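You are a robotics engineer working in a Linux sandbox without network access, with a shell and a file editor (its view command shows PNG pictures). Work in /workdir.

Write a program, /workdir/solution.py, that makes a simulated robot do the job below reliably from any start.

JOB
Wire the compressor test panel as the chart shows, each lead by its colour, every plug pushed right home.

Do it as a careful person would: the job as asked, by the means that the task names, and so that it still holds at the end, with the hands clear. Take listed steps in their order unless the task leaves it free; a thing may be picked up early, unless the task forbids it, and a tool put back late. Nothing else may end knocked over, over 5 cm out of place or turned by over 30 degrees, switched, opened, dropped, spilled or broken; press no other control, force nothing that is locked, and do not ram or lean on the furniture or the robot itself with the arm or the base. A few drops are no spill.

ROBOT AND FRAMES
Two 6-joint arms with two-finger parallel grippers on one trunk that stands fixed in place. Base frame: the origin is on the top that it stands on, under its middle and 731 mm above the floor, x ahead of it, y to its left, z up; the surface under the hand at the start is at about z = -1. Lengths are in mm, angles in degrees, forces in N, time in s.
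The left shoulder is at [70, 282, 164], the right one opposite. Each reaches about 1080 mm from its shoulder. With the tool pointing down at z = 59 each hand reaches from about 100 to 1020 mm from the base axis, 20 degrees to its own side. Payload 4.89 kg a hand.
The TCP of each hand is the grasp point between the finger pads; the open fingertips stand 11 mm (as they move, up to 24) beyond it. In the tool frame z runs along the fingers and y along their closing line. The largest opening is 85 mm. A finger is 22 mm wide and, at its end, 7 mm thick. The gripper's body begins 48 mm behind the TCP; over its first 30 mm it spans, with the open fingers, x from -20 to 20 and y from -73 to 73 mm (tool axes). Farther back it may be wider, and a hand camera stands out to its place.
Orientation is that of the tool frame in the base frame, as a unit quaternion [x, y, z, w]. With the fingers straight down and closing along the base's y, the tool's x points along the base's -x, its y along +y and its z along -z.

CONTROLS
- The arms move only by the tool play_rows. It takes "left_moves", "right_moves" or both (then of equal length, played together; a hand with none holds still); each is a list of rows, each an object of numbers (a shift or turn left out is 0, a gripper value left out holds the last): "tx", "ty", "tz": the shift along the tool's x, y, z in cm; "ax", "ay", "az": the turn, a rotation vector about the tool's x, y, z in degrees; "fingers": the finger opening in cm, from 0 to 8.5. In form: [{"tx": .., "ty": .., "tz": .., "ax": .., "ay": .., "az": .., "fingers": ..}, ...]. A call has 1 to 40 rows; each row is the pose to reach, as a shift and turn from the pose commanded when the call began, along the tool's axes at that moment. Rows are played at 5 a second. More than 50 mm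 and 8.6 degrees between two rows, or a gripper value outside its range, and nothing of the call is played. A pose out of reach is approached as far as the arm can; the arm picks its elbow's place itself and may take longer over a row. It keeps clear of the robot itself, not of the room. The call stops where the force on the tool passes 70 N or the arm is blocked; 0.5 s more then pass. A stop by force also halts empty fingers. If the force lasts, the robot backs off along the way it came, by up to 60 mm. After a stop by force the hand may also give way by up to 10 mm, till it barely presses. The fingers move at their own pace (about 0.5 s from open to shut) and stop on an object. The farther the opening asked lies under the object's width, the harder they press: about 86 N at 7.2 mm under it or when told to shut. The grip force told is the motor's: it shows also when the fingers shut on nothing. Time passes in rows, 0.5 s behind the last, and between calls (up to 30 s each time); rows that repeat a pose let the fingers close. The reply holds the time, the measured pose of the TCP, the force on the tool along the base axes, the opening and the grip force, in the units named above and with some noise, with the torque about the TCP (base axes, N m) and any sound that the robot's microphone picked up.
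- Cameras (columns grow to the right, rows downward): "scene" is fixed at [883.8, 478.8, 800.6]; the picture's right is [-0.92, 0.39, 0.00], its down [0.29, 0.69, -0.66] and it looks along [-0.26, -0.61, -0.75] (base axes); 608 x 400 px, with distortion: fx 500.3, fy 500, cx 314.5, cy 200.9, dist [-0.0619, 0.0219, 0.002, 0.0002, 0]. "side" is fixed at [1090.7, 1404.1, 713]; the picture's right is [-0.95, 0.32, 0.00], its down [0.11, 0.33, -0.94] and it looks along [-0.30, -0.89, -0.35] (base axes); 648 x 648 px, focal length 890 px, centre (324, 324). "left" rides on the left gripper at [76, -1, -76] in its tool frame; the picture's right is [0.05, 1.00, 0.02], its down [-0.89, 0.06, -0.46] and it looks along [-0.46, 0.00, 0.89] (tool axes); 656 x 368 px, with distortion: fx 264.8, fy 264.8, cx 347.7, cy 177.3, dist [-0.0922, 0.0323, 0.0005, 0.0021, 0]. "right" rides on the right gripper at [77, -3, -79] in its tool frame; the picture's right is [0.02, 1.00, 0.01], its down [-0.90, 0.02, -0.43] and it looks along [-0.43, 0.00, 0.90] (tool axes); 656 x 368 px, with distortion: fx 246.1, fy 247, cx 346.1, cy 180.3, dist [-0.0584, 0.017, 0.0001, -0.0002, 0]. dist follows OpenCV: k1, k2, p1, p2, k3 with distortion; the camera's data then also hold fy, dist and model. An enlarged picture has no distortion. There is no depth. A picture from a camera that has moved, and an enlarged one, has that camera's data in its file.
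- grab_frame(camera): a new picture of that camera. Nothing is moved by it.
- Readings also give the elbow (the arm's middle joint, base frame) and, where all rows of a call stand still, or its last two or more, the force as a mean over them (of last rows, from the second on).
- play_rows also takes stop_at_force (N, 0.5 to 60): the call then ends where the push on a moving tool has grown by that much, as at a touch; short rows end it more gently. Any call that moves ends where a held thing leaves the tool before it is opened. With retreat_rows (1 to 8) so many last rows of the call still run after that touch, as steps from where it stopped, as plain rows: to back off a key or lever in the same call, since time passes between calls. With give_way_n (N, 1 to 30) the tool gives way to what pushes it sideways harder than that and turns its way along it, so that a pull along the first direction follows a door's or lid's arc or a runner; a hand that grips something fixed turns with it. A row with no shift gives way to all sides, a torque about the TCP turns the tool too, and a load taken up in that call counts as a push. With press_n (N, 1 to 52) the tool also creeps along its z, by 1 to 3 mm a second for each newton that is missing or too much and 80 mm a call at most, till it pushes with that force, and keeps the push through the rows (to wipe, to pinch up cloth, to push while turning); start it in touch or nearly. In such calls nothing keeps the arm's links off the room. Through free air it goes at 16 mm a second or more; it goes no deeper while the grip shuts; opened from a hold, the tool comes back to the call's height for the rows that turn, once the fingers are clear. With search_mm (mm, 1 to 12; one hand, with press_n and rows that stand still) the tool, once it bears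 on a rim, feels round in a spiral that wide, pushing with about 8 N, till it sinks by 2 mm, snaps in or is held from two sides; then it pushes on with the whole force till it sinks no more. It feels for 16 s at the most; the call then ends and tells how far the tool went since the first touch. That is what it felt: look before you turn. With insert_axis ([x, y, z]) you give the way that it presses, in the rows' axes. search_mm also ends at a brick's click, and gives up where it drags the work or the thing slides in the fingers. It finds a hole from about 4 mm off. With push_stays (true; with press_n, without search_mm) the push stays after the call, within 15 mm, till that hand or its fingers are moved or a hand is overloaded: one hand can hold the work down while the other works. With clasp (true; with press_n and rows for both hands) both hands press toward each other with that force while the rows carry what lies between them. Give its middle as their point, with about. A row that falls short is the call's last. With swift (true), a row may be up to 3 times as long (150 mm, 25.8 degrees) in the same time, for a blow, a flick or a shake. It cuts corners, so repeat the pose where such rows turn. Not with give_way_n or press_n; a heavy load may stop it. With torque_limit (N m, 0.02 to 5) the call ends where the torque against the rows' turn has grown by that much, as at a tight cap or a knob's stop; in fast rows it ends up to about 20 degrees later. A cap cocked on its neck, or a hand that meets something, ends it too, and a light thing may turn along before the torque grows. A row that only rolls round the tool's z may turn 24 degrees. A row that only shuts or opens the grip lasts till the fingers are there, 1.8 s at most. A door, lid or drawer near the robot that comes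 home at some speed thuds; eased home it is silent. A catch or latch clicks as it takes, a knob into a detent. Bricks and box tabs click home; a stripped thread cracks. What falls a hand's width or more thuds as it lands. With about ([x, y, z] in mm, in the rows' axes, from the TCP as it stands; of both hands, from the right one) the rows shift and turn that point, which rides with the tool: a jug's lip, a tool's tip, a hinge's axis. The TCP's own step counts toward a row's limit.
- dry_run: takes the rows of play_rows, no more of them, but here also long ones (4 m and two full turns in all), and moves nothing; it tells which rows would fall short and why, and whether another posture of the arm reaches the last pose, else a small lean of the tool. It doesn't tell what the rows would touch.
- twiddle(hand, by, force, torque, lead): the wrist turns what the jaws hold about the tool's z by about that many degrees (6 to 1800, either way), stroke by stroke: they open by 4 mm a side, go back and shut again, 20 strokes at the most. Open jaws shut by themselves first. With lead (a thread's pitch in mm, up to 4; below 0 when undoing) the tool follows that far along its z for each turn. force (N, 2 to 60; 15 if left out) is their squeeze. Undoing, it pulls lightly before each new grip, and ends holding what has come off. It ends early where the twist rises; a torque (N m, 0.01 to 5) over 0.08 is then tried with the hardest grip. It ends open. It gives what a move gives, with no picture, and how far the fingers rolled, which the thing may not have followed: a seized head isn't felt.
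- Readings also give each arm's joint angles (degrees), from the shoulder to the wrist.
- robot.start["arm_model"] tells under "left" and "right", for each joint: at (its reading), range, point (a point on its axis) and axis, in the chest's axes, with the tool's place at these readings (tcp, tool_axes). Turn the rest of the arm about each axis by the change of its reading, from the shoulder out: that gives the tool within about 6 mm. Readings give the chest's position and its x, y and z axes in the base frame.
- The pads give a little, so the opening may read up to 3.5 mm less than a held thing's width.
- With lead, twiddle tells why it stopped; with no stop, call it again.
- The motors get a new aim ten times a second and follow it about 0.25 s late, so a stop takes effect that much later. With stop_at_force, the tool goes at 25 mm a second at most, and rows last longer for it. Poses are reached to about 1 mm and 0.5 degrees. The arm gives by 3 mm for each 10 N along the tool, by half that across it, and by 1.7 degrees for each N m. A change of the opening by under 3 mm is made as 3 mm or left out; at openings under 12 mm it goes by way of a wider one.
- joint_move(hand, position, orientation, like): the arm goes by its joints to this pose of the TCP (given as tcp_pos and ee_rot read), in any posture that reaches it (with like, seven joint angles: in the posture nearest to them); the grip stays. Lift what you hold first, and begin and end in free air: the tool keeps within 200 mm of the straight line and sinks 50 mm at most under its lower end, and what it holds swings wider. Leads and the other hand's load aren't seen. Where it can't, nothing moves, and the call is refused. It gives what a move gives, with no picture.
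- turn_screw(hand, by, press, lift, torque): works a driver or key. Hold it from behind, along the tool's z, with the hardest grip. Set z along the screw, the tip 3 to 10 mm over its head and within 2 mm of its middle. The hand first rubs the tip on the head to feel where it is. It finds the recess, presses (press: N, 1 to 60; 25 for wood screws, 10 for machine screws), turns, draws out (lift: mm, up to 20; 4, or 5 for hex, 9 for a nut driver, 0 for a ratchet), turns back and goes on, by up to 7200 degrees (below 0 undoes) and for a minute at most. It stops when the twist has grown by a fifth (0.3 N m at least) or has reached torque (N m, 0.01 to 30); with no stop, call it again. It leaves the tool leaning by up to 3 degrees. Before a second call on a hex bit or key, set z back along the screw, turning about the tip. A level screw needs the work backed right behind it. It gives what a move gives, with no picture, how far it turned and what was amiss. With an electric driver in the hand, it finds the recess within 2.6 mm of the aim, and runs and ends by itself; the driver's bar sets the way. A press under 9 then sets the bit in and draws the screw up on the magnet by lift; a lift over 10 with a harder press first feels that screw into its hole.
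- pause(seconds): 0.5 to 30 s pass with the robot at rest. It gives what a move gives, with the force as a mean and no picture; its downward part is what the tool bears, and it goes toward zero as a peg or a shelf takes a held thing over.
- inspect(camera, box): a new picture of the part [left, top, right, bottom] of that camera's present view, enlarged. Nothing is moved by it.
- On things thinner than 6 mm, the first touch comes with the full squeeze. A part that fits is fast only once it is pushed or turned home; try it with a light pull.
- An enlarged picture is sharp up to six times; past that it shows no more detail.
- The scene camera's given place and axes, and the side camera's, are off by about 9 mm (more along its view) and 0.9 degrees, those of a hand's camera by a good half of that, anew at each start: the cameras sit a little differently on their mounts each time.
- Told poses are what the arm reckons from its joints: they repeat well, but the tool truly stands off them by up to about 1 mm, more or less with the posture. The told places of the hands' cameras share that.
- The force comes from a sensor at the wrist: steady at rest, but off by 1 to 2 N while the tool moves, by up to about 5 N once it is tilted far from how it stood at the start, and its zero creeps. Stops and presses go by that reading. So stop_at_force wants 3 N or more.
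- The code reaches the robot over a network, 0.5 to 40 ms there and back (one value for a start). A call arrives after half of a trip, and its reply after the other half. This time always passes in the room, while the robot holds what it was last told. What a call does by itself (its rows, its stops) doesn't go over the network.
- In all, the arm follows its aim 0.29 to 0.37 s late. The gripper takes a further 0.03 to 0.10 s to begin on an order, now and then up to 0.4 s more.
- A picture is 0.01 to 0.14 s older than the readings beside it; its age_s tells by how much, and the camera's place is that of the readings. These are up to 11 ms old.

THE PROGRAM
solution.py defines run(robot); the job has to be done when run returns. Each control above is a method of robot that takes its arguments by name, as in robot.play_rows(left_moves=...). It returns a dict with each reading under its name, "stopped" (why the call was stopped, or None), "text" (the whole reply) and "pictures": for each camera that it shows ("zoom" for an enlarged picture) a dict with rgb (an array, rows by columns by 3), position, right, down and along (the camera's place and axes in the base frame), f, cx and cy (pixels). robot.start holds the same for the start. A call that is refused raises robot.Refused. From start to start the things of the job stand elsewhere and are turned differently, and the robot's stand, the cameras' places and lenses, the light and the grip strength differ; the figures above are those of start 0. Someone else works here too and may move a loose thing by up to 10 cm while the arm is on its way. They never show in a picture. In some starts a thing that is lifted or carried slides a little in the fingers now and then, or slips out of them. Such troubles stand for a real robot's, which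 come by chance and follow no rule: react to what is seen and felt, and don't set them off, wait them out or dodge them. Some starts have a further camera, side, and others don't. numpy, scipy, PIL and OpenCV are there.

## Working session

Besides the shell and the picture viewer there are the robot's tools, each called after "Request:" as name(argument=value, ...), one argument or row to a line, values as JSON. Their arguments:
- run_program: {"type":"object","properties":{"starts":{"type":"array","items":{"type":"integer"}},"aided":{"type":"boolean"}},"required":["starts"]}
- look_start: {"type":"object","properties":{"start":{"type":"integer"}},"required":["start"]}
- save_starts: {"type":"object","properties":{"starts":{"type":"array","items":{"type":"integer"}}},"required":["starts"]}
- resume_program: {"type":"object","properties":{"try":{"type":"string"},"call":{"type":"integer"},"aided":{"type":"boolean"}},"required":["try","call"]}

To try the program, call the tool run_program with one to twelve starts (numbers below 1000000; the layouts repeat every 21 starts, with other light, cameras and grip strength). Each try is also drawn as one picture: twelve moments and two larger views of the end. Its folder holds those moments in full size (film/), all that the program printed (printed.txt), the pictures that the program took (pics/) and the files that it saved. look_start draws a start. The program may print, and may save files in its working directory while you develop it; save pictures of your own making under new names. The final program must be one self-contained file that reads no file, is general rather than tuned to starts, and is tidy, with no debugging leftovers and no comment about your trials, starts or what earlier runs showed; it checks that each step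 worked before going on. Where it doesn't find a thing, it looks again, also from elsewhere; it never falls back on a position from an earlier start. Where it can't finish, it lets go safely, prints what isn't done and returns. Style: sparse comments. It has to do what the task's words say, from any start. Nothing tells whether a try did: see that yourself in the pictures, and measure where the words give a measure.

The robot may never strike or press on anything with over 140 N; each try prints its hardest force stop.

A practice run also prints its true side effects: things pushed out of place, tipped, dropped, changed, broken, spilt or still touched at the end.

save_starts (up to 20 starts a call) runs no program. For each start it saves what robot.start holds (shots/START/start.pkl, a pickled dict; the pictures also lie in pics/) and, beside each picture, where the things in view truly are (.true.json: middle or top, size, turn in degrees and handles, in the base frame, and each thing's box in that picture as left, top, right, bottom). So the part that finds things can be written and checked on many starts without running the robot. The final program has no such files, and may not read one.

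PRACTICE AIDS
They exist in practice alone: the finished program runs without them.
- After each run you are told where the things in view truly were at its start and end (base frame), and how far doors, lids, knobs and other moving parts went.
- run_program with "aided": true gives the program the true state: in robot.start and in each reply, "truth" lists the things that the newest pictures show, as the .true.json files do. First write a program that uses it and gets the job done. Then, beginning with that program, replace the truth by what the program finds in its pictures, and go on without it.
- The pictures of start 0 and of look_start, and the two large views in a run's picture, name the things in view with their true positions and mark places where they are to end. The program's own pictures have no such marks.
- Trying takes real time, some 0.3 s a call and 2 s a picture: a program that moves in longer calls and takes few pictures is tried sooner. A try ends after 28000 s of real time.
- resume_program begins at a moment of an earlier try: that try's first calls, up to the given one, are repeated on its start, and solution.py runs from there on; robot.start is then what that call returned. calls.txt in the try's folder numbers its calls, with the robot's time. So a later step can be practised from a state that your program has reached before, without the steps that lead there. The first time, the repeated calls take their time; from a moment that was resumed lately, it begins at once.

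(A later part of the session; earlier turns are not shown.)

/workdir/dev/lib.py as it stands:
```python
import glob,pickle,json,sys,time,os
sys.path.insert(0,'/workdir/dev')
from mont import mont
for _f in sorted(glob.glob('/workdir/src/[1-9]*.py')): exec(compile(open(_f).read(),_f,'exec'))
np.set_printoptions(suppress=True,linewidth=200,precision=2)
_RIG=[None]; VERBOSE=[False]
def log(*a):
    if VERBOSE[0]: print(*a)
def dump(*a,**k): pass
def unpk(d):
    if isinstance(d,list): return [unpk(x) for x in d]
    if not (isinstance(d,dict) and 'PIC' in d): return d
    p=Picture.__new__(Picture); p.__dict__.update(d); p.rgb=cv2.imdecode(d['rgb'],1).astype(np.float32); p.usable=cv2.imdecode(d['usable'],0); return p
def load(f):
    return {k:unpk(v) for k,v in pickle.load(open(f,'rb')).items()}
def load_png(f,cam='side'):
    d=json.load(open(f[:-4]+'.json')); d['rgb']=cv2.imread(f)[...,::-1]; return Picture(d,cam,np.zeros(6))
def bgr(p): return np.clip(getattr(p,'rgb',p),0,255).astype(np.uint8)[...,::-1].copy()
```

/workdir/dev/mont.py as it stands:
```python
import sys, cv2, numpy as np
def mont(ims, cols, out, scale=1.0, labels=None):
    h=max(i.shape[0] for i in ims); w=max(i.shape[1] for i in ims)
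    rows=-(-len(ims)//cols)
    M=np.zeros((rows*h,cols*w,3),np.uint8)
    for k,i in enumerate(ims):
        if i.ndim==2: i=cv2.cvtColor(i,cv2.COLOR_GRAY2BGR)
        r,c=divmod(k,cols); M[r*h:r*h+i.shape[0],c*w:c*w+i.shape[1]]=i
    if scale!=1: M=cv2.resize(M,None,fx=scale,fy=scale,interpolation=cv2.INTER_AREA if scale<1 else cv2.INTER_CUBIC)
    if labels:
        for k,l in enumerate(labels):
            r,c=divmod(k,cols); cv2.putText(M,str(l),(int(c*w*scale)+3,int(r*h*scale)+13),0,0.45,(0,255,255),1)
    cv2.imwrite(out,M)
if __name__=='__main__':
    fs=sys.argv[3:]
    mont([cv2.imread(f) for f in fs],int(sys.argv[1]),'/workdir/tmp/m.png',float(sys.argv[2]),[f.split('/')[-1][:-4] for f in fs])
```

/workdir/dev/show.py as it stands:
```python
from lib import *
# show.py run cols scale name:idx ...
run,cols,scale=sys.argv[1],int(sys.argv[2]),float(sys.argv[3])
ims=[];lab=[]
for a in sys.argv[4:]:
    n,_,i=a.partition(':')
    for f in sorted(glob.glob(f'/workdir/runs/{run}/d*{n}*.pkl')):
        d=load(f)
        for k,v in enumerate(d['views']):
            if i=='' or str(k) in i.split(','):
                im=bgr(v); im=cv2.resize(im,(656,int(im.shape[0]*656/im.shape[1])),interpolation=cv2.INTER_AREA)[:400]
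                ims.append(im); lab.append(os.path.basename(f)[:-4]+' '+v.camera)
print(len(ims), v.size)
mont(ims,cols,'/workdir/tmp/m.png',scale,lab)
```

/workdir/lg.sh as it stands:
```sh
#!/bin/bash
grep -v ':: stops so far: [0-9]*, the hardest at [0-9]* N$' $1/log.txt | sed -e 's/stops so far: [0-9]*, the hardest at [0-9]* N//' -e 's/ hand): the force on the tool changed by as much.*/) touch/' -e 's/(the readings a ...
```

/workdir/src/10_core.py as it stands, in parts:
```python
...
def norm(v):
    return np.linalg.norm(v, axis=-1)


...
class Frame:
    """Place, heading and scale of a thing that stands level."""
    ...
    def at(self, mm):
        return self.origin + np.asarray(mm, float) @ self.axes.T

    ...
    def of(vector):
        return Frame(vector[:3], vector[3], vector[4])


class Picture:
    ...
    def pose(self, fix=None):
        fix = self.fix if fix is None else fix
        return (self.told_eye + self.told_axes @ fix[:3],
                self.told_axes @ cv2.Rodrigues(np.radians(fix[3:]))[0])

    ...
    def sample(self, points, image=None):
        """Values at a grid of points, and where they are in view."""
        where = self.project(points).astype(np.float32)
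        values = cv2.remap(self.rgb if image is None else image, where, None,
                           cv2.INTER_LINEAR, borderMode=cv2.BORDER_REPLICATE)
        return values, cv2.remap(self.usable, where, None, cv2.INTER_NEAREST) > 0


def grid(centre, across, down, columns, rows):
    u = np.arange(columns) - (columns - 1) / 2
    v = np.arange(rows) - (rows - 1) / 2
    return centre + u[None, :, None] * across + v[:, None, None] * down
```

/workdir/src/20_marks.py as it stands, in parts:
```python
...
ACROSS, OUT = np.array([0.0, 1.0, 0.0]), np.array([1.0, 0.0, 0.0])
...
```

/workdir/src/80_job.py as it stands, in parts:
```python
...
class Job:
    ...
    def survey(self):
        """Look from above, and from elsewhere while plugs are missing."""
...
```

Request:
run_program(
  starts=[0,3,13],
  aided=true,
)

```text
start 0: the program crashed; ended at 457 s after 301 calls; force stops 1, the hardest at 70 N; side effects: none; picture: runs/013_start0/film.png
truly, at the start (base frame, mm): black test lead middle [612.0, 38.0, 13.0]; black bullet plug middle [501.0, 71.0, 16.0], turned 76.0 degrees; black bullet plug middle [588.0, 130.0, 16.0], turned 42.0 degrees; red test lead middle [638.0, -158.0, 13.0]; red bullet plug middle [590.0, -175.0, 20.0], turned 73.0 degrees; red bullet plug middle [527.0, -199.0, 16.0], turned 99.0 degrees; yellow test lead middle [624.0, 188.0, 13.0]; yellow bullet plug middle [528.0, 160.0, 16.0], turned 93.0 degrees; yellow bullet plug middle [526.0, 204.0, 16.0], turned 93.0 degrees; blue test lead middle [628.0, -133.0, 16.0]; blue bullet plug middle [547.0, -173.0, 17.0], turned 63.0 degrees; blue bullet plug middle [529.0, -125.0, 16.0], turned 115.0 degrees; white test lead middle [614.0, -79.0, 16.0];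 white bullet plug middle [514.0, -33.0, 16.0], turned 58.0 degrees; white bullet plug middle [563.0, -7.0, 16.0], turned 55.0 degrees; wiring job board middle [554.0, -7.0, 5.0], turned 93.0 degrees
truly, at the end (base frame, mm): black test lead middle [615.0, 296.0, 17.0]; black bullet plug middle [537.0, 264.0, 6.0], turned -47.0 degrees; black bullet plug middle [563.0, 307.0, 7.0], turned -75.0 degrees; red test lead middle [583.0, -94.0, 43.0]; red bullet plug middle [493.0, -35.0, 51.0], turned 93.0 degrees; red bullet plug middle [500.0, -153.0, 51.0], turned -76.0 degrees; yellow test lead middle [675.0, 407.0, 1.0]; yellow bullet plug middle [605.0, 365.0, 5.0], turned 93.0 degrees; yellow bullet plug middle [563.0, 392.0, 5.0], turned 110.0 degrees; blue test lead middle [583.0, 49.0, 32.0]; blue bullet plug middle [492.0, -2.0, 50.0], turned 93.0 degrees; blue bullet plug middle [487.0, 82.0, 50.0], turned 93.0 degrees; white test lead middle [578.0, 146.0, 31.0]; white bullet plug middle [486.0, 115.0, 50.0], turned 93.0 degrees; white bullet plug middle [483.0, 167.0, 50.0], turned 93.0 degrees; wiring job board middle [555.0, -6.0, 5.0], turned 93.0 degrees
Trying again: a black plug is out of reach
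Traceback (most recent call last):
  File "solution.py", line 1686, in run
    job.work()
    ~~~~~~~~^^
  File "solution.py", line 1308, in work
    self.fetch(*self.next_move())
                ~~~~~~~~~~~~~~^^
  File "solution.py", line 1417, in next_move
    return ends[-swapped], sockets[-(drags or swapped)], None
                                   ^^^^^^^^^^^^^^^^^^^
TypeError: The numpy boolean negative, the `-` operator, is not supported, use the `~` operator or the logical_not function instead.

start 3: the program crashed; ended at 327 s after 238 calls; force stops 0; side effects: panel yellow lead b was dropped, not set down; picture: runs/013_start3/film.png
truly, at the start (base frame, mm): black test lead middle [610.0, 108.0, 9.0]; black bullet plug middle [551.0, 68.0, 13.0], turned 97.0 degrees; black bullet plug middle [482.0, 123.0, 13.0], turned 88.0 degrees; red test lead middle [637.0, -209.0, 9.0]; red bullet plug middle [593.0, -166.0, 13.0], turned 29.0 degrees; red bullet plug middle [533.0, -212.0, 13.0], turned 49.0 degrees; yellow test lead middle [566.0, 242.0, 6.0]; yellow bullet plug middle [521.0, 166.0, 13.0], turned 118.0 degrees; yellow bullet plug middle [490.0, 171.0, 13.0], turned 155.0 degrees; blue test lead middle [617.0, -25.0, 10.0]; blue bullet plug middle [589.0, -107.0, 13.0], turned 136.0 degrees; blue bullet plug middle [545.0, -111.0, 13.0], turned 152.0 degrees; white test lead middle [592.0, -15.0, 9.0]; white bullet plug middle [502.0, -46.0, 13.0], turned 55.0 degrees; white bullet plug middle [501.0, -1.0, 13.0], turned 119.0 degrees; blue shirt middle [440.0, -507.0, 42.0], its own corners (two of the hem, then the upper outer ends) [[414.0, -417.0, 1.0], [461.0, -514.0, -1.0], [298.0, -453.0, 10.0], [486.0,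 -428.0, -1.0]], the middle of its top edge [430.0, -622.0, 3.0], 12% lying open
truly, at the end (base frame, mm): black test lead middle [578.0, 297.0, -3.0]; black bullet plug middle [491.0, 274.0, 1.0], turned 97.0 degrees; black bullet plug middle [474.0, 288.0, 1.0], turned 105.0 degrees; red test lead middle [593.0, -97.0, 38.0]; red bullet plug middle [492.0, -46.0, 49.0], turned 102.0 degrees; red bullet plug middle [518.0, -170.0, 49.0], turned -78.0 degrees; yellow test lead middle [564.0, 391.0, -3.0]; yellow bullet plug middle [480.0, 342.0, 1.0], turned 102.0 degrees; yellow bullet plug middle [455.0, 411.0, 1.0], turned 91.0 degrees; blue test lead middle [568.0, 52.0, 29.0]; blue bullet plug middle [484.0, -12.0, 49.0], turned 102.0 degrees; blue bullet plug middle [466.0, 77.0, 49.0], turned 102.0 degrees; white test lead middle [544.0, 166.0, 28.0]; white bullet plug middle [458.0, 112.0, 49.0], turned 102.0 degrees; white bullet plug middle [447.0, 166.0, 49.0], turned 102.0 degrees; wiring job board middle [544.0, -7.0, 0.0], turned 102.0 degrees
Traceback (most recent call last):
  File "solution.py", line 1686, in run
    job.work()
    ~~~~~~~~^^
  File "solution.py", line 1308, in work
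    self.fetch(*self.next_move())
                ~~~~~~~~~~~~~~^^
  File "solution.py", line 1417, in next_move
    return ends[-swapped], sockets[-(drags or swapped)], None
                                   ^^^^^^^^^^^^^^^^^^^
TypeError: The numpy boolean negative, the `-` operator, is not supported, use the `~` operator or the logical_not function instead.

start 13: the program crashed; ended at 327 s after 239 calls; force stops 0; side effects: none; picture: runs/013_start13/film.png
truly, at the start (base frame, mm): black test lead middle [611.0, -90.0, 10.0]; black bullet plug middle [517.0, -97.0, 13.0], turned 68.0 degrees; black bullet plug middle [527.0, -44.0, 13.0], turned 115.0 degrees; red test lead middle [546.0, -347.0, 10.0]; red bullet plug middle [443.0, -342.0, 13.0], turned 75.0 degrees; red bullet plug middle [461.0, -323.0, 13.0], turned 87.0 degrees; yellow test lead middle [598.0, -29.0, 11.0]; yellow bullet plug middle [485.0, -6.0, 13.0], turned 89.0 degrees; yellow bullet plug middle [543.0, 21.0, 13.0], turned 70.0 degrees; blue test lead middle [563.0, -247.0, 10.0]; blue bullet plug middle [464.0, -250.0, 13.0], turned 76.0 degrees; blue bullet plug middle [472.0, -229.0, 13.0], turned 87.0 degrees; white test lead middle [557.0, -175.0, 10.0]; white bullet plug middle [459.0, -141.0, 13.0], turned 50.0 degrees; white bullet plug middle [484.0, -135.0, 13.0], turned 83.0 degrees; compressor test panel middle [385.0, -146.0, 40.0], turned 83.0 degrees
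truly, at the end (base frame, mm): black test lead middle [620.0, 80.0, 7.0]; black bullet plug middle [530.0, 109.0, 2.0], turned 63.0 degrees; black bullet plug middle [546.0, 141.0, 1.0], turned 87.0 degrees; red test lead middle [516.0, -240.0, 28.0]; red bullet plug middle [419.0, -286.0, 46.0], turned 84.0 degrees; red bullet plug middle [431.0, -175.0, 45.0], turned 83.0 degrees; yellow test lead middle [673.0, 216.0, -2.0]; yellow bullet plug middle [599.0, 184.0, 1.0], turned 90.0 degrees; yellow bullet plug middle [560.0, 225.0, 1.0], turned 98.0 degrees; blue test lead middle [532.0, -114.0, 28.0]; blue bullet plug middle [435.0, -144.0, 45.0], turned 84.0 degrees; blue bullet plug middle [444.0, -64.0, 45.0], turned 84.0 degrees; white test lead middle [544.0, -15.0, 27.0]; white bullet plug middle [448.0, -33.0, 45.0], turned 84.0 degrees; white bullet plug middle [453.0, 16.0, 45.0], turned 84.0 degrees; compressor test panel middle [386.0, -145.0, 40.0], turned 83.0 degrees
Traceback (most recent call last):
  File "solution.py", line 1686, in run
    job.work()
    ~~~~~~~~^^
  File "solution.py", line 1308, in work
    self.fetch(*self.next_move())
                ~~~~~~~~~~~~~~^^
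  File "solution.py", line 1417, in next_move
    return ends[-swapped], sockets[-(drags or swapped)], None
                                   ^^^^^^^^^^^^^^^^^^^
TypeError: The numpy boolean negative, the `-` operator, is not supported, use the `~` operator or the logical_not function instead.
```

```bash
cd /workdir && ./lg.sh runs/013_start0 200 | grep -v 'push \|local\|can \|panel ' | head -170
```

```text
0.0 rough [492.17 -3.41 48. 3. 1.17] [173.84 -35.74 264.63 -0.13 1.01]
15.2 cal True [480.33 -9.95 51.11 2.96 1.18] [190.97 -27.77 263.92 0.37 1. ] ['black', 'red', 'yellow', 'black', 'red', 'blue', 'yellow', 'blue', 'white', 'white']
24.0 loose whi0.93(33,-24,-33,-35) yel0.90(57,211,-33,-1) yel0.89(57,167,-33,0) blu0.88(43,-116,-33,21) whi0.88(84,-1,-33,-39) blu0.86(59,-166,-32,-30) red0.86(37,-190,-33,6) red0.77(102,-169,-29,-20)
24.0 FETCH yellow [ 57.86 211.77 -33.75] False 414.14
24.0 grasp 103.46 lay left 8 [532.42 204.55 37.68 1.59 -0.21 7.71] 19.78
32.6 close [('yellow', 0.94, 0), ('yellow', 0.94, 0), ('yellow', 0.94, 0), ('yellow', 0.94, 0)]
32.6 grasp 150.0 lay left 8 [532.69 203.84 37.34 2.38 -0.36 8.68] 15.88
37.8 landed [ 0.01 -0.34 -0.44 -0.08 0.08 -0.2 ] [ 0.2 -0.9 1.1] 15.9
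39.1 shut 12.0 11.78 [ 0.3 -0.6 1.1]
43.6 :: stopped in row 5 (left) touch
43.6 laid [ 90.49 414.14 -25.4 ] -0.81 12.0
46.3 :: heard: thud
48.6 loose whi0.93(33,-24,-33,-34) yel0.91(57,405,-44,-42) blu0.87(43,-116,-34,21) red0.84(37,-190,-33,5) blu0.84(59,-166,-33,-30) yel0.82(54,174,-33,45) bla0.81(26,80,-33,-16) red0.80(102,-170,-30,-2
48.6 FETCH yellow [ 54.43 174.25 -33.3 ] False 369.14
48.6 grasp 88.91 lay left 0 [527.18 168.59 36.79 48. -0.32 0.29] 19.78
58.4 close [('yellow', 0.94, 0), ('yellow', 0.95, 0), ('yellow', 0.94, 0), ('yellow', 0.95, 0), ('yellow', 0.41, 9)]
58.4 grasp 85.0 lay left 0 [526.51 168.25 36.2 48.01 1.07 -0.96] 19.78
62.9 landed [ 1.09 0.45 0.2 -0.1 0.07 0.09] [ 0.5 -0.4 0.5] 20.1
64.2 shut 11.7 11.78 [ 0.7 -0.2 0.6]
69.2 :: stopped in row 5 (left) touch
69.2 laid [148.32 369.14 -25.98] -0.43 11.7
74.6 loose blu0.88(43,-117,-33,21) yel0.88(145,367,-45,0) whi0.87(33,-25,-33,-34) yel0.86(104,397,-44,17) whi0.86(84,-1,-33,-38) red0.84(37,-190,-34,6) blu0.84(59,-165,-33,-30) bla0.80(26,80,-33,-16) 
74.6 FETCH black [115.39 133.99 -33.66] False 324.14
74.6 grasp 92.6 lay left 0 [590.03 128.13 36.43 -47.5 0.04 0.04] 19.78
84.2 close [('black', 0.84, 0), ('black', 0.85, 0), ('black', 0.82, 0), ('black', 0.84, 0)]
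84.2 grasp 85.7 lay left 0 [589.85 128.06 36.73 -48.32 -0.33 -0.3 ] 19.78
88.6 landed [-0.05 0.34 -0.23 0.27 -0.12 0.12] [0.2 0.3 1.3] 20.1
89.9 shut 12.0 11.78 [0.4 0.4 1.2]
94.8 :: stopped in row 5 (left) touch
94.8 laid [ 86.89 324.14 -26.58] -0.21 12.0
99.4 loose whi0.91(33,-25,-33,-34) yel0.87(145,367,-44,0) red0.87(37,-190,-33,6) blu0.87(43,-117,-33,21) blu0.85(59,-165,-32,-30) yel0.85(104,397,-44,16) whi0.84(84,-1,-33,-39) red0.78(102,-169,-29,-1
99.4 FETCH black [ 97.15 237.4 -48.04] False 324.14
99.4 grasp inf None None None None None
99.4 FAILED a black plug is out of reach
115.6 :: stopped in row 1 (left) touch
119.8 loose whi0.92(33,-25,-34,-34) yel0.88(145,367,-44,0) blu0.88(43,-117,-33,21) blu0.86(59,-165,-33,-30) whi0.86(84,-1,-33,-39) yel0.85(104,396,-44,16) red0.81(37,-190,-33,6) red0.77(102,-169,-29,-
119.8 FETCH black [ 95.77 198.4 -28.4 ] False 324.14
119.8 grasp 86.43 lay left 0 [560.12 196.03 40.87 -28.19 -11.96 -22.32] 19.78
129.0 close [('black', 0.71, 0), ('black', 0.71, 0), ('black', 0.7, 0), ('black', 0.72, 0)]
129.0 grasp 125.04 lay left 0 [559.98 193.79 41.27 -8.17 -3.27 -22.81] 27.78
134.4 landed [ 0.02 -0.19 -0.17 -0.02 0.03 0.15] [0.2 0.2 0.9] 27.9
135.9 shut 12.0 11.78 [0. 0.2 0.3]
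140.4 :: stopped in row 5 (left) touch
140.4 laid [ 87.6 324.14 -26.46] -0.87 11.7
144.9 loose whi0.91(33,-25,-33,-34) blu0.89(43,-117,-34,21) blu0.86(59,-165,-32,-30) yel0.85(104,397,-44,16) whi0.85(84,-1,-33,-38) yel0.84(145,368,-45,0) red0.82(102,-170,-30,-20) red0.82(37,-190,-34
144.9 FETCH black [ 35.91 105.22 -33.26] False 279.14
144.9 grasp 130.36 lay left 16 [516.55 102.75 38.92 44.63 -11.4 11.55] 27.78
155.0 close [('black', 0.89, 0), ('black', 0.88, 0), ('black', 0.85, 0), ('black', 0.88, 0)]
155.0 grasp 130.36 lay left 16 [516.11 102.8 39.25 45.35 -11.61 11.47] 27.78
159.7 landed [-0.71 -0.4 -0.05 -0.09 0.02 -0.11] [ 0.9 -0.1 1. ] 27.9
161.0 shut 12.0 11.78 [0.2 0.6 4.6]
165.7 :: stopped in row 5 (left) touch
165.7 laid [ 92.71 264.14 -23.2 ] 0.59 12.0
170.2 loose whi0.92(33,-25,-34,-34) yel0.90(145,368,-45,0) blu0.88(43,-117,-34,20) red0.86(37,-190,-34,6) yel0.86(104,398,-45,17) whi0.86(84,-1,-34,-38) blu0.84(59,-166,-33,-30) red0.82(102,-170,-30,-
170.2 FETCH white [ 84.32 -1.26 -34.19] M None
170.2 grasp 101.92 wire left 0 [566.5 -8.51 35.85 -35.45 0.39 0.54] 19.78
180.2 close [('white', 0.89, 1), ('white', 0.9, 0), ('white', 0.9, 0), ('white', 0.9, 0), ('white', 0.5, 6)]
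180.2 grasp 86.98 wire left 0 [566.31 -8.54 36.76 -35.81 0.34 0.47] 19.78
184.8 landed [-0.01 0.24 0.14 -0.41 0.13 -0.14] [0.2 0.3 1.1] 20.1
186.3 shut 12.0 11.78 [ 0.6 -0.6 1.1]
186.3 way 2 24 [75.33 33.52 38.08]
191.9 preload [-1.3 -1.4 8.8] [ 1.4 -0.6 0. ] 12.0 [ 78 10 -10 60]
193.4 pressed [ -9.5 -10.1 50.4] [-0.81 -0.38 -1.86 0.09 -0.15 0.05]
193.4 held 0.78 [-0.71 0. -0.8 ] 1.33 roll -10
199.2 :: heard: snap
204.9 loose whi0.90(31,-12,-33,44) blu0.88(43,-117,-33,16) yel0.87(145,367,-45,0) blu0.87(59,-166,-33,-30) red0.86(37,-190,-34,6) yel0.84(104,397,-44,16) red0.79(102,-170,-30,-20) bla0.63(72,270,-43,2
212.8 loose whi0.88(31,-12,-34,44) yel0.87(104,397,-45,17) yel0.86(145,367,-44,0) blu0.84(43,-117,-34,16) blu0.81(59,-166,-33,-30) red0.78(37,-190,-34,6) red0.77(102,-171,-30,-19) bla0.57(71,270,-44,2
230.9 loose whi0.89(31,-12,-34,44) yel0.87(104,397,-45,16) yel0.84(145,367,-45,-1) blu0.84(43,-117,-34,16) blu0.81(59,-166,-33,-30) red0.80(37,-190,-34,6) red0.74(102,-171,-30,-19) bla0.61(72,271,-43,
230.9 FETCH white [ 31.98 -12.22 -34.17] FAN None
230.9 grasp 119.12 wire left 8 [517.45 -17.91 37.22 27.43 -3.55 6.85] 27.78
260.2 close [('white', 0.95, 0), ('white', 0.95, 0), ('white', 0.94, 0), ('white', 0.95, 0)]
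260.2 grasp 119.42 wire left 8 [517.43 -17.84 36.96 27.13 -3.55 6.93] 27.78
264.9 landed [ 0.37 -0.06 0.44 -0.23 -0.19 -0.16] [ 0.7 -0.7 0.3] 27.9
266.2 shut 12.0 11.78 [ 0.8 -0.6 1.1]
266.2 way 1 28 [85.2 78.42 22.6 ]
272.5 preload [-2. -1.1 9. ] [ 0.8 -1.4 0.2] 12.0 [ 50 20 -10 30]
274.0 pressed [-9.7 -7.2 49.4] [ 0.02 -0.88 -2.1 -0.12 0.43 -0.4 ]
274.0 held 0.84 [-0.34 0. -0.3 ] -0.97 roll -10
279.6 :: heard: snap
285.0 loose blu0.90(43,-117,-33,16) red0.87(37,-190,-33,6) yel0.87(104,397,-44,16) yel0.87(145,367,-45,0) blu0.85(59,-166,-32,-30) red0.76(102,-170,-30,-20) bla0.63(71,270,-43,26) bla0.56(100,312,-43,
285.0 FETCH blue [ 43.74 -117.34 -33.75] COM None
285.0 grasp 97.82 wire left 0 [ 532.16 -124.02 36.33 19.16 -0.04 0.12] 19.78
295.0 close [('blue', 0.95, 0), ('blue', 0.97, 0), ('blue', 0.9, 0), ('blue', 0.96, 0), ('blue', 0.97, 0)]
295.0 grasp 95.83 wire left 0 [ 532.17 -123.81 36.01 18.7 -0.07 0.21] 19.78
299.4 landed [ 0.13 0.31 0.59 0.18 -0.02 -0.34] [ 0.5 -0.4 0.6] 20.1
300.7 shut 11.7 11.78 [-0.2 -0.1 1.4]
300.7 way 2 22 [70.78 31.91 24.15]
305.8 preload [-1.3 -0.6 11.1] [ 0.5 -1.2 0.4] 11.7 [ 6 10 -10 60]
307.4 pressed [-9.8 -7.5 49.2] [-0.83 -0.33 -1.58 0.09 -0.17 0.31]
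307.4 held 0.7 [-0.41 0. -0.4 ] 0.18 roll -10
312.9 :: heard: snap
318.9 loose yel0.87(145,367,-44,0) red0.86(37,-190,-33,6) yel0.85(104,396,-44,16) blu0.75(64,-164,-32,32) red0.71(83,-132,-33,-35) bla0.66(71,272,-44,22) bla0.54(100,311,-43,18) ~bla0.45(139,235,-23,-
318.9 FETCH blue [ 64.16 -164.73 -32.28] T2B None
318.9 grasp 109.51 wire right 0 [ 553.22 -170.63 38. 35.72 3.41 -4.74] 19.78
329.3 close [('blue', 0.85, 0), ('blue', 0.85, 0), ('blue', 0.85, 0), ('blue', 0.84, 0)]
329.3 grasp 134.25 wire right 0 [ 552.62 -170.51 38. 35.16 3.99 -5.66] 18.38
334.0 landed [-0.32 0.41 0.2 -0.07 -0.09 -0.2 ] [0.6 0.9 0. ] 18.0
335.3 shut 12.0 11.78 [0.9 0.9 0.1]
339.9 preload [-2.6 1.5 10.1] [ 0.5 0.9 -0.2] 12.0 [ 78 -10 -10 -60]
341.4 pressed [-12.3 5.6 49.4] [-1.28 1.47 -1.94 -0.27 0.05 0.21]
341.4 held 0.77 [-0.41 0. -0.25] -1.51 roll 10
348.2 :: heard: snap
354.2 loose red0.89(37,-190,-34,8) yel0.89(145,367,-44,0) yel0.88(104,396,-44,17) red0.84(81,-133,-34,-39) bla0.66(71,270,-43,26) bla0.53(100,311,-43,18)
354.2 FETCH red [ 81.98 -133.65 -34.03] T2A None
354.2 grasp 94.89 wire left 0 [ 571.2 -140.37 36.08 -36.53 0.4 0.54] 19.78
364.5 close [('red', 0.89, 0), ('red', 0.88, 0), ('red', 0.88, 1), ('red', 0.89, 0)]
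364.5 grasp 89.34 wire left 0 [ 571.24 -141.39 35.67 -37.26 1.51 1.98] 19.78
368.9 landed [ 0.36 -0.01 -0.17 0.17 0.09 -0.1 ] [ 0. -0.9 0.1] 20.1
370.2 shut 12.0 11.78 [-0.4 -0.3 -0.1]
375.0 :: stopped in row 20 (right hand): the force on the tool passed its limit at 70 N 
375.0 preload [0.9 1.3 0.1] [ 0.9 -0.3 -0.3] 12.0 [-94 10 -10 60]
375.0 held 0.78 [-0.3 0. -0.25] 1.97 roll -10
380.3 :: stopped in row 5 (left) touch
380.3 laid [ 87.57 -25.92 -15.21] 0.57 12.0
385.6 loose yel0.88(145,367,-45,-1) red0.88(40,-179,-34,37) yel0.84(104,397,-44,16) red0.81(71,-32,-33,-53) bla0.64(71,270,-43,27) bla0.55(100,312,-43,18)
385.6 FETCH red [ 71.14 -32.96 -33.41] T2A None
385.6 grasp 90.82 wire left 0 [554.95 -41.12 36.66 -50.6 1.04 0.85] 19.78
395.6 close [('red', 0.91, 0), ('red', 0.92, 0), ('red', 0.43, 9), ('red', 0.91, 0), ('red', 0.9, 0), ('red', 0.43, 9)]
395.6 grasp 84.6 wire left 0 [554.32 -41.08 36.74 -50.8 -0.08 -0.06] 19.78
400.1 landed [ 0.48 -0.22 0.56 0.13 -0.02 -0.14] [0.4 0.1 0.1] 20.1
401.4 shut 11.7 11.78 [0.6 0. 0. ]
406.5 preload [-3.8 -1. 12.7] [ 0.8 0.2 -0.4] 11.7 [-94 10 -10 60]
408.0 pressed [-10.8 -4.1 49.7] [-0.44 -0.52 -1.43 -0.15 -0.16 0.03]
408.0 held 0.75 [-0.44 0. -0.53] 0.81 roll -10
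414.9 :: heard: snap
420.8 loose red0.89(32,-168,-34,44) yel0.85(104,397,-44,16) yel0.84(145,367,-44,0) bla0.60(71,270,-42,26) bla0.56(100,312,-43,17)
420.8 FETCH red [ 32.14 -168.99 -34.19] R None
420.8 grasp 117.71 wire right 8 [ 525.73 -174.25 37.26 27.14 -3.58 6.99] 27.78
432.6 close [('red', 0.92, 0), ('red', 0.92, 0), ('red', 0.92, 0), ('red', 0.92, 0)]
432.6 grasp 99.91 wire right 16 [ 527.77 -170.73 38.07 46.98 -11.63 10.86] 18.38
438.2 landed [ 0.23 0.33 0.53 0.14 0.01 -0. ] [0.5 0.3 0.6] 18.0
439.5 shut 12.0 11.78 [0.9 0.6 0.8]
444.0 preload [-1.9 1.4 9.4] [0. 0.4 0. ] 12.0 [-50 -10 0 -30]
445.6 pressed [-9.5 6.8 49.9] [ 0.36 0.45 -2.06 0.14 0.19 0.5 ]
445.6 held 0.88 [-0.1 0. -0.06] -0.95 roll 10
451.3 :: heard: snap
456.9 loose yel0.89(145,367,-45,0) yel0.88(104,397,-44,16) bla0.66(71,270,-43,26) bla0.54(100,312,-43,18)
```

```bash
cd /workdir && for s in 3 13; do echo == $s; ./lg.sh runs/013_start$s 260 | grep -v 'push \|local\|can \|panel \|close\|shut\|landed\|pressed\|grasp' | awk '/loose/{n++; if(n%3!=1) next}1' | head -100; done
```

```text
== 3
0.0 rough [462.58 -35.56 48. 12. 1.17] [177.24 -72.55 267.96 22.69 1. ]
15.0 cal True [472.54 -22.61 48.14 11.95 1.26] [171.41 -80.46 259.18 23.43 0.99] ['black', 'red', 'yellow', 'black', 'red', 'blue', 'yellow', 'blue', 'white', 'white']
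23.6 loose whi0.91(23,-29,-36,-47) whi0.89(31,14,-36,16) yel0.89(86,174,-37,15) yel0.88(56,186,-37,51) blu0.88(52,-100,-37,50) blu0.87(95,-106,-37,35) red0.78(87,-166,-37,-72) red0.78(19,-198,-37,-52) bla0.62(39,140,-36,-14) bla0.61(95,72,-37,-5)
23.6 FETCH yellow [ 56.49 186.83 -37.26] False 430.75
45.0 :: stopped in row 5 (left) touch
45.0 laid [ 95.31 430.75 -26.65] -0.53 12.4
49.8 :: heard: thud
49.8 FETCH yellow [ 83.98 178.32 -36.25] False 385.75
71.0 :: stopped in row 5 (left) touch
71.0 laid [ 86.27 355.75 -28.71] -0.66 12.8
75.5 FETCH black [ 39.44 140.18 -36.75] False 340.75
94.9 :: stopped in row 5 (left) touch
94.9 laid [ 86.26 310.75 -28.34] -0.77 12.8
97.5 :: heard: thud
99.3 loose blu0.90(53,-100,-36,50) whi0.89(31,14,-36,13) whi0.89(22,-29,-36,-45) yel0.86(83,355,-48,0) blu0.86(95,-106,-37,34) yel0.84(73,428,-49,-11) red0.83(19,-198,-37,-50) red0.78(87,-167,-37,-71) bla0.74(88,83,-36,53) bla0.73(44,301,-48,-34)
99.3 FETCH black [ 88.76 83.28 -36.34] False 295.75
120.2 :: stopped in row 3 (left) touch
120.2 laid [ 85.88 295.75 -28.8 ] 10.88 12.4
124.4 FETCH white [ 31.39 14.6 -36.75] M None
144.7 preload [-0.4 0.7 12.9] [-0.3 -0.3 -0.4] 12.8 [ 78 10 -10 30]
146.1 held 0.71 [-0.23 -0. -0.54] 0.41 roll -10
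151.5 :: heard: snap
156.4 FETCH white [ 28.23 -21.81 -36.57] FAN None
176.4 preload [-1.2 -0.5 12.6] [ 0. -0.6 -0.8] 12.4 [ 50 20 -10 30]
177.8 held 0.86 [-0.37 0. -0.31] -1.3 roll -10
183.2 :: heard: snap
188.4 loose blu0.88(53,-99,-36,48) blu0.87(95,-106,-36,35) red0.85(20,-197,-36,-49) yel0.85(83,355,-50,0) yel0.84(72,429,-49,-11) red0.78(87,-166,-37,-72) bla0.62(65,303,-49,2) bla0.62(79,287,-49,-3)
188.4 FETCH blue [ 53.24 -99.82 -36.86] COM None
204.8 way 2 25 [77.52 44.04 31.1 ]
210.5 preload [-3.2 -1.4 14.2] [ 0.7 -0.7 0.2] 12.8 [ 6 10 -10 30]
212.0 held 0.84 [-0.69 -0. -0.77] 1.4 roll -10
218.4 :: heard: snap
223.3 FETCH blue [ 91.04 -104.61 -37.78] T2B None
239.7 way 1 24 [71.14 37.31 31.92]
245.2 preload [-3.2 -1.1 18.4] [ 0.1 0. -0.3] 12.4 [-50 10 -10 60]
246.6 held 0.81 [-0.36 -0. -0.3 ] -0.62 roll -20
253.2 :: heard: snap
259.0 FETCH red [ 87.25 -166.89 -35.81] T2A None
259.0 way 1 16 [ 42.3 107.93 37.38]
281.0 preload [-3.3 -0.4 15.7] [-0.3 -0.3 0.2] 12.8 [-94 10 -10 30]
282.5 held 0.86 [-0.19 0. -0.13] -0.02 roll -10
288.0 :: heard: snap
293.4 loose yel0.89(83,354,-48,0) yel0.83(73,427,-49,-11) red0.78(24,-164,-37,35) bla0.63(79,286,-48,-4) bla0.62(65,302,-49,2)
293.4 FETCH red [ 24.17 -164.89 -37.1 ] R None
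314.5 preload [-2.6 1.6 13.8] [ 0.8 -0.3 -0.5] 12.8 [-50 -10 0 -30]
316.0 held 0.85 [-2.44 -0. -2.18] 1.74 roll 10
321.5 :: heard: snap
== 13
0.0 rough [ 416.38 -145.05 48. -6. 1.17] [ 136.62 -119.16 258.63 -7.78 1. ]
16.6 cal True [ 421.79 -149.6 45.86 -6.65 1.12] [ 141.64 -118.4 261.51 -7.95 1. ] ['black', 'red', 'yellow', 'black', 'red', 'blue', 'yellow', 'blue', 'white', 'white']
25.0 loose yel0.91(102,183,-32,-14) whi0.88(37,11,-33,-34) red0.87(44,-189,-32,-7) yel0.86(47,150,-32,4) whi0.82(61,21,-33,0) red0.81(60,-168,-32,2) blu0.81(54,-94,-32,-6) blu0.78(60,-73,-32,2) bla0.64(89,64,-29,-16) bla0.53(93,118,-32,33)
25.0 FETCH yellow [102.34 183.86 -32.99] False 401.45
43.2 :: stopped in row 5 (left) touch
43.2 laid [ 88.25 401.45 -24.61] -0.51 11.3
45.7 :: heard: thud
48.0 FETCH yellow [ 44.59 157.41 -30.6 ] False 356.45
68.6 :: stopped in row 5 (left) touch
68.6 laid [151.58 356.45 -23.3 ] -0.4 11.3
73.2 FETCH black [ 93.52 117.38 -31.68] False 311.45
92.7 :: stopped in row 5 (left) touch
92.7 laid [ 88.22 311.45 -24.38] -0.08 11.3
97.0 loose yel0.89(139,352,-44,6) yel0.89(95,389,-44,12) red0.87(44,-189,-31,-7) blu0.84(54,-94,-31,-5) whi0.82(37,11,-32,-32) blu0.81(60,-73,-32,4) red0.80(60,-168,-32,5) whi0.77(60,21,-32,0) bla0.64(83,71,-31,48) bla0.62(85,313,-45,0) ~bla0.46(-16,-229,-40,1
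97.0 FETCH black [ 83.62 71.78 -31.79] False 266.45
117.1 :: stopped in row 5 (left) touch
117.1 laid [ 88.13 266.45 -24.55] -0.3 11.3
121.5 FETCH white [ 60.82 21.83 -32.4 ] M None
138.3 way 2 21 [110.59 29.3 26.79]
143.2 preload [-3.1 -3.1 12.4] [ 0.8 -0.8 0.4] 11.3 [ 78 10 -10 60]
144.7 held 0.9 [ 0.05 0. -0.49] 0.79 roll -10
148.9 :: heard: snap
154.5 FETCH white [ 35.55 18.39 -31.73] FAN None
174.0 preload [-3.3 0.3 12.1] [ 1.2 -0.6 1.1] 11.3 [ 50 10 -10 30]
175.5 held 0.81 [0.23 0. 0.16] -1.54 roll -20
179.8 :: heard: snap
184.8 loose yel0.90(95,388,-43,12) yel0.90(138,351,-43,6) red0.83(44,-189,-31,-6) blu0.83(54,-94,-31,-5) blu0.82(59,-73,-32,7) red0.79(59,-167,-32,5) bla0.60(90,302,-43,3) bla0.55(78,270,-44,-21)
184.8 FETCH blue [ 59.89 -73.45 -32.04] COM None
202.8 way 1 20 [74.1 31.01 25.34]
207.5 preload [-2.2 -1.7 11.1] [ 0.6 -1. 0.4] 11.3 [ 6 10 -10 60]
208.9 held 0.86 [ 0.05 0. -0.05] 0.42 roll -10
214.3 :: heard: snap
219.7 FETCH blue [ 51.06 -90.65 -31.88] T2B None
240.1 preload [-3.7 -0.7 10.7] [ 1.5 -0.4 0.6] 11.3 [-50 10 -10 30]
241.6 held 0.87 [-0.13 -0. -0.1 ] -1.15 roll -20
246.9 :: heard: snap
251.9 FETCH red [ 59.99 -168.07 -32.33] T2A None
251.9 way 1 10 [63.56 44.33 35.68]
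273.9 preload [-3.4 -0.4 12.8] [ 1.4 -0.6 0.8] 11.3 [-94 0 -10 60]
275.4 held 0.81 [ 0.01 0. -0.4 ] 2.09 roll -20
279.6 :: heard: snap
285.2 loose yel0.88(94,388,-43,12) yel0.87(138,351,-43,6) red0.82(41,-183,-32,35) bla0.65(90,302,-44,3) bla0.56(77,269,-43,-18) ~bla0.45(-21,-239,-56,-30)
285.2 FETCH red [ 41.64 -183.93 -32. ] R None
285.2 way 1 10 [85.61 41.11 24.58]
307.3 preload [-1.3 -1.4 12.1] [ 1.2 -0.7 0. ] 11.3 [-50 -20 -20 -30]
308.8 held 0.94 [-0.15 0. -0.11] -0.26 roll 0
313.0 :: heard: snap
315.9 way 2 12 [41.22 38.64 26.07]
```

```bash
cd /workdir && cat > dev/ortho.py <<'E'
from lib import *
def ortho(d,step=0.8,z=None):
    P=Frame.of(d['panel']); z=-29*P.scale if z is None else z
    W,H=int(780/step),int(290/step)
    g=grid(P.at([105,100,z]),P.axes@ACROSS*step,P.axes@OUT*step,W,H)
    out=np.zeros((H,W,3),np.float32); best=np.full((H,W),1e9)
    for v in d['views']:
        im,seen=v.sample(g); c=np.where(seen,norm(g-v.pose()[0]),1e9)
        m=c<best; out[m]=im[m]; best[m]=c[m]
    return out
if __name__=='__main__':
    fs=sorted(glob.glob(f'/workdir/runs/{sys.argv[1]}/d*survey.pkl'))
    if len(sys.argv)>3: fs=[fs[int(i)] for i in sys.argv[3].split(',')]
    step=float(sys.argv[2]) if len(sys.argv)>2 else 1.0
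    ds=[load(f) for f in fs]
    mont([bgr(ortho(d,step)) for d in ds],max(1,int(2.5*step)),'/workdir/tmp/m.png',1,[os.path.basename(f)[:4]+' t=%.0f'%d['time'] for f,d in zip(fs,ds)])
E
cd dev && python ortho.py 013_start0 1.0 0,1,2,3,4,5,6,7,8,9
```

```text
(no output)
```

View /workdir/tmp/m.png

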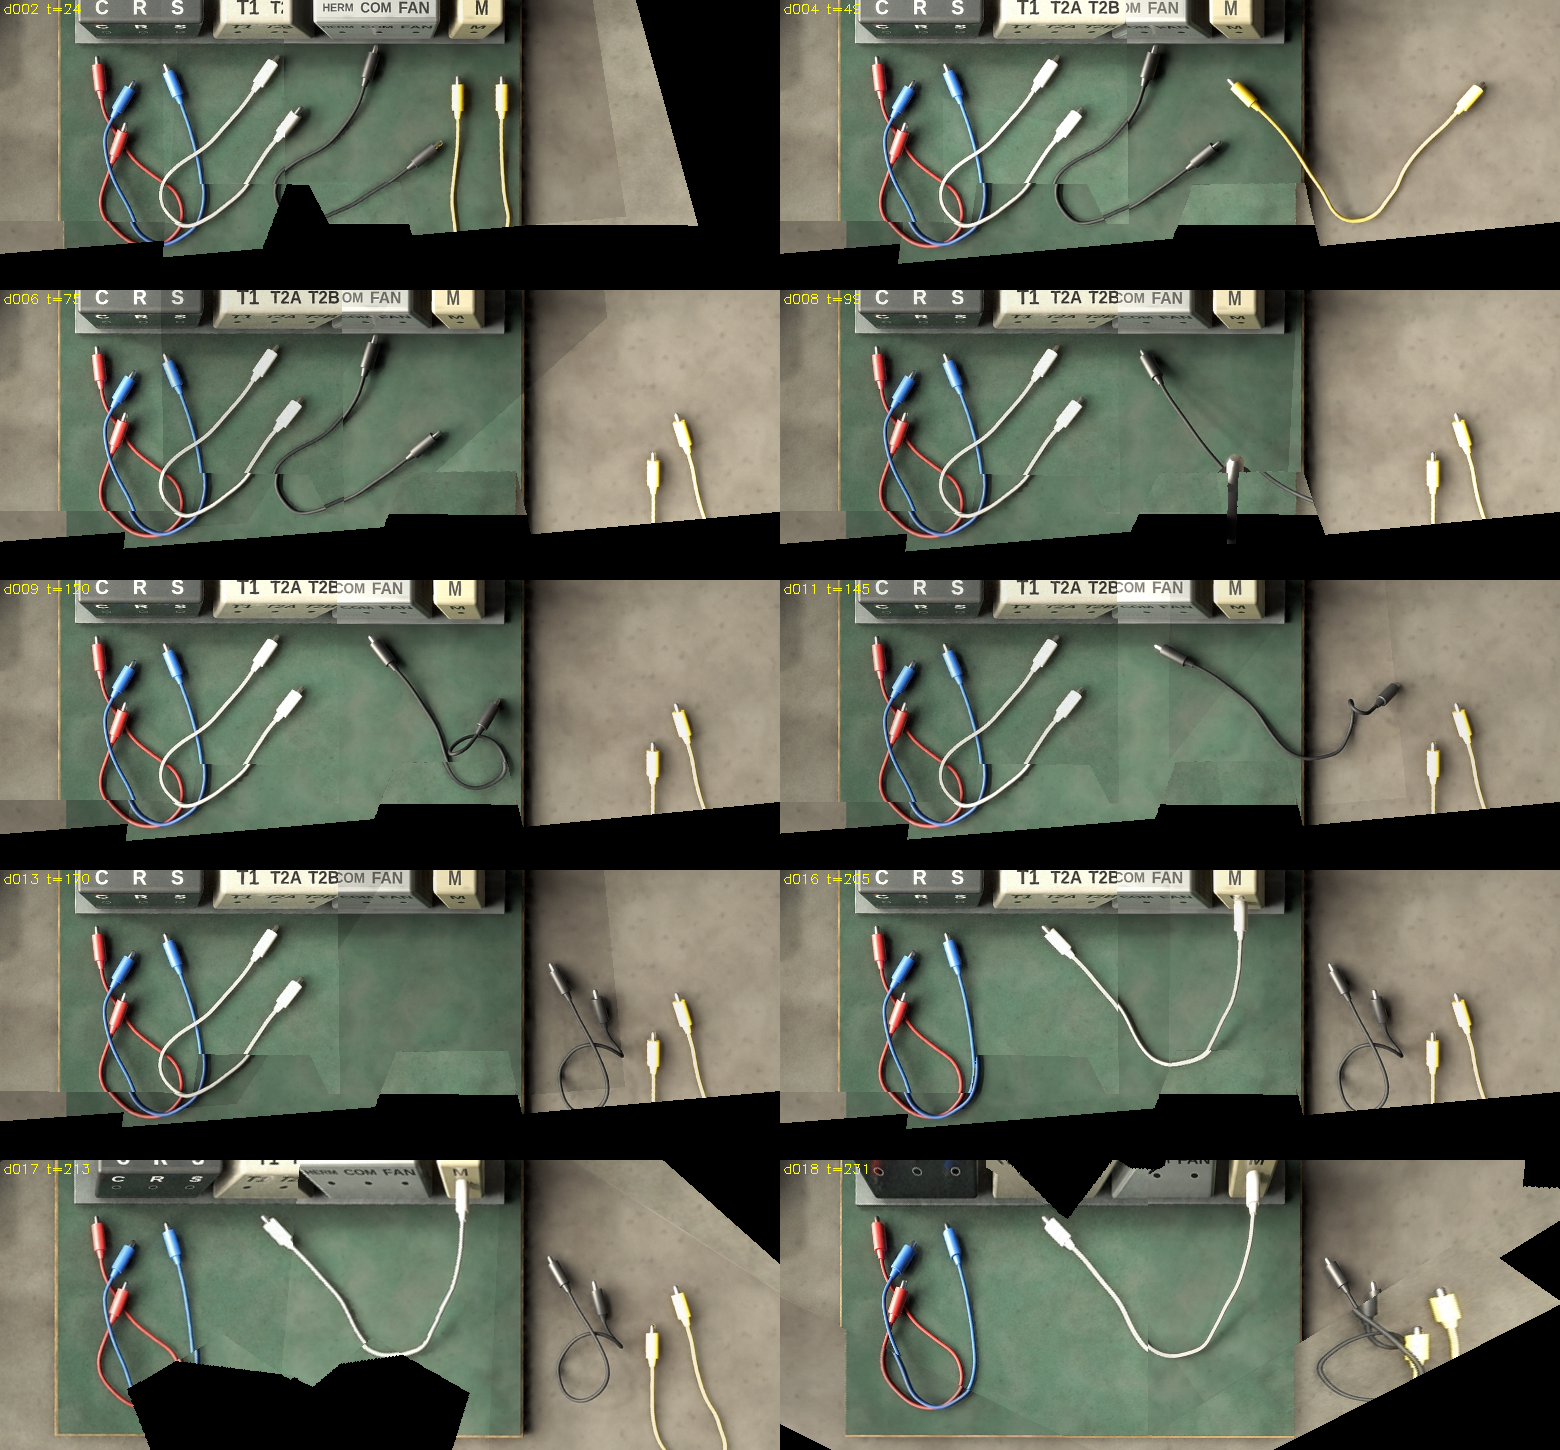

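```bash
cd /workdir && head -c 600 runs/013_start0/calls.txt; echo; awk '{print}' runs/013_start0/calls.txt | sed -n '38,50p' | cut -c1-220; ./lg.sh runs/013_start0 200 | grep 'push \|local\|can ' | head -40
```

```text
1 0.1 s inspect
2 0.1 s inspect
3 2.9 s play_rows
4 3.0 s grab_frame
5 3.0 s grab_frame
6 6.2 s inspect
7 6.3 s inspect
8 6.3 s inspect
9 6.3 s inspect
10 9.7 s play_rows
11 9.7 s inspect
12 9.7 s inspect
13 9.7 s inspect
14 9.8 s inspect
15 13.1 s play_rows
16 13.1 s inspect
17 13.2 s inspect
18 13.2 s inspect
19 13.2 s inspect
20 15.2 s play_rows
21 15.2 s inspect
22 15.2 s inspect
23 15.2 s inspect
24 15.3 s inspect
25 22.5 s play_rows
26 24.0 s play_rows
27 24.0 s inspect
28 24.1 s inspect
29 24.1 s inspect
30 24.1 s inspect
31 31.3 s play_rows
32 31.3 s inspect
33 32.6 s play_rows
34 32.7
38 41.9 s play_rows
39 43.6 s play_rows
40 44.9 s play_rows
41 46.3 s play_rows
42 48.6 s play_rows
43 48.6 s inspect
44 48.6 s inspect
45 48.7 s inspect
46 48.7 s inspect
47 48.7 s inspect
48 57.1 s play_rows
49 57.1 s inspect
50 58.4 s play_rows
193.4 local 3 [ 0.13 0.15 -0. 0.08 -0. ]
193.4 can 4.57 [ 2.45 0. 18.45] 100.58 38.32
196.5 push 2.5 [ 5.02 -0.27 0.82] [ 9.09 -0.47 0.8 ] [-10.21 -9.58 52.5 ]
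197.8 push -2.73 [ 1.82 -0.1 0.92] [14.4 -0.45 -0.7 ] [-10.19 -9.29 52.4 ]
199.2 push -9.63 [-0.98 -0.16 1.12] [28.55 -1.68 -2.6 ] [-10.21 -9.58 52.6 ]
274.0 local 5 [ 0.09 0.01 -0. -0.02 -0. ]
274.0 can 4.48 [ 2.53 0. 21.04] 100.54 35.41
277.2 push 2.5 [ 5.56 -0.32 -0.01] [11.64 -1.4 -3.2 ] [-10.46 -6.67 51.5 ]
278.3 push -2.09 [ 2.57 -0.07 0.29] [16.86 -3.18 -5.1 ] [-10.15 -6.58 51.6 ]
279.6 push -8.37 [-0.34 -0.12 0.19] [28.84 -1.99 -7.1 ] [-10.36 -6.67 51.8 ]
307.4 local 4 [-0.38 -0.09 0. -0.15 0. ]
307.4 can 3.4 [ 2.17 -0. 19.07] 109.64 37.43
310.5 push 2.5 [6.07 0.13 0.02] [13.57 -1. -1.1 ] [-9.04 -4.44 51.4 ]
311.6 push -1.61 [ 3.66 -0.05 0.32] [19.41 -2.31 -2.8 ] [-9.14 -4.33 51.2 ]
312.9 push -7.26 [-0.34 0.06 0.52] [25.72 -2.13 -4.1 ] [-9.14 -4.33 51. ]
341.4 local 4 [ 0.39 -0.26 -0. -0.07 -0. ]
341.4 can 2.66 [ 1.84 -0. 19.04] 93.79 37.95
344.5 push 2.5 [ 5.71 -0.01 0.56] [11.69 1.4 -3.7 ] [-12.2 6.14 51.8 ]
345.6 push -2.08 [ 4. -0.22 0.76] [19.84 2.28 -3.3 ] [-12.3 6.14 51.7 ]
346.9 push -7.62 [ 1.2 -0.07 1.06] [28.05 2.16 -5.3 ] [-12.21 5.94 51.8 ]
348.2 push -13.6 [-1.3 -0.15 1.06] [40.83 1.4 -7.5 ] [-12.6 6.06 51.9 ]
375.0 local 4 [-0.36 -0.23 0. -0.24 0. ]
408.0 local 4 [-0.08 -0.13 -0. -0.27 -0. ]
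408.0 can 3.8 [ 2.26 -0. 18.93] 108.2 38.08
411.2 push 2.5 [5.71 0.07 0.75] [11.12 -1.77 -1.9 ] [-10.68 -3.26 49.7 ]
412.3 push -2.22 [4.03 0.35 1.05] [19.7 -4.32 -4.3 ] [-10.89 -3.35 49.6 ]
413.6 push -7.79 [1.13 0.4 0.95] [25.93 -4.04 -3.6 ] [-11.18 -3.23 49.7 ]
414.9 push -14.31 [-1.27 0.62 0.95] [41.19 -5.22 -6.5 ] [-11.09 -3.33 49.8 ]
445.6 local 4 [ 0.78 -0.16 -0. -0.05 -0. ]
445.6 can 4.7 [ 2.38 0. 23.15] 60.08 40.95
448.7 push 2.5 [ 5.93 -0.07 0.45] [ 8.58 -0.54 -1.7 ] [-9.13 7.38 51.8 ]
450.0 push -2.85 [ 3.42 -0.24 0.65] [19.13 0.12 -3.7 ] [-9.24 7.28 52. ]
451.3 push -8.57 [ 0.13 -0.07 0.75] [24.51 -0.35 -5.9 ] [-9.44 7.29 52.6 ]
```

```bash
cd /workdir/dev && ls ../runs/013_start0/ | tr '\n' ' ' && python show.py 013_start0 3 0.8 008_survey:0,1,2 held
```

```text
calls.txt d001_setup.pkl d002_survey.pkl d003_hover.pkl d004_survey.pkl d005_hover.pkl d006_survey.pkl d007_hover.pkl d008_survey.pkl d009_survey.pkl d010_hover.pkl d011_survey.pkl d012_hover.pkl d013_survey.pkl d014_hover.pkl d015_held.pkl d016_survey.pkl d017_survey.pkl d018_survey.pkl d019_hover.pkl d020_held.pkl d021_survey.pkl d022_hover.pkl d023_held.pkl d024_survey.pkl d025_hover.pkl d026_held.pkl d027_survey.pkl d028_hover.pkl d029_held.pkl d030_survey.pkl d031_hover.pkl d032_held.pkl d033_survey.pkl d034_hover.pkl d035_held.pkl d036_survey.pkl film film.png log.txt pics printed.txt solution.py 10 [656 373]
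```

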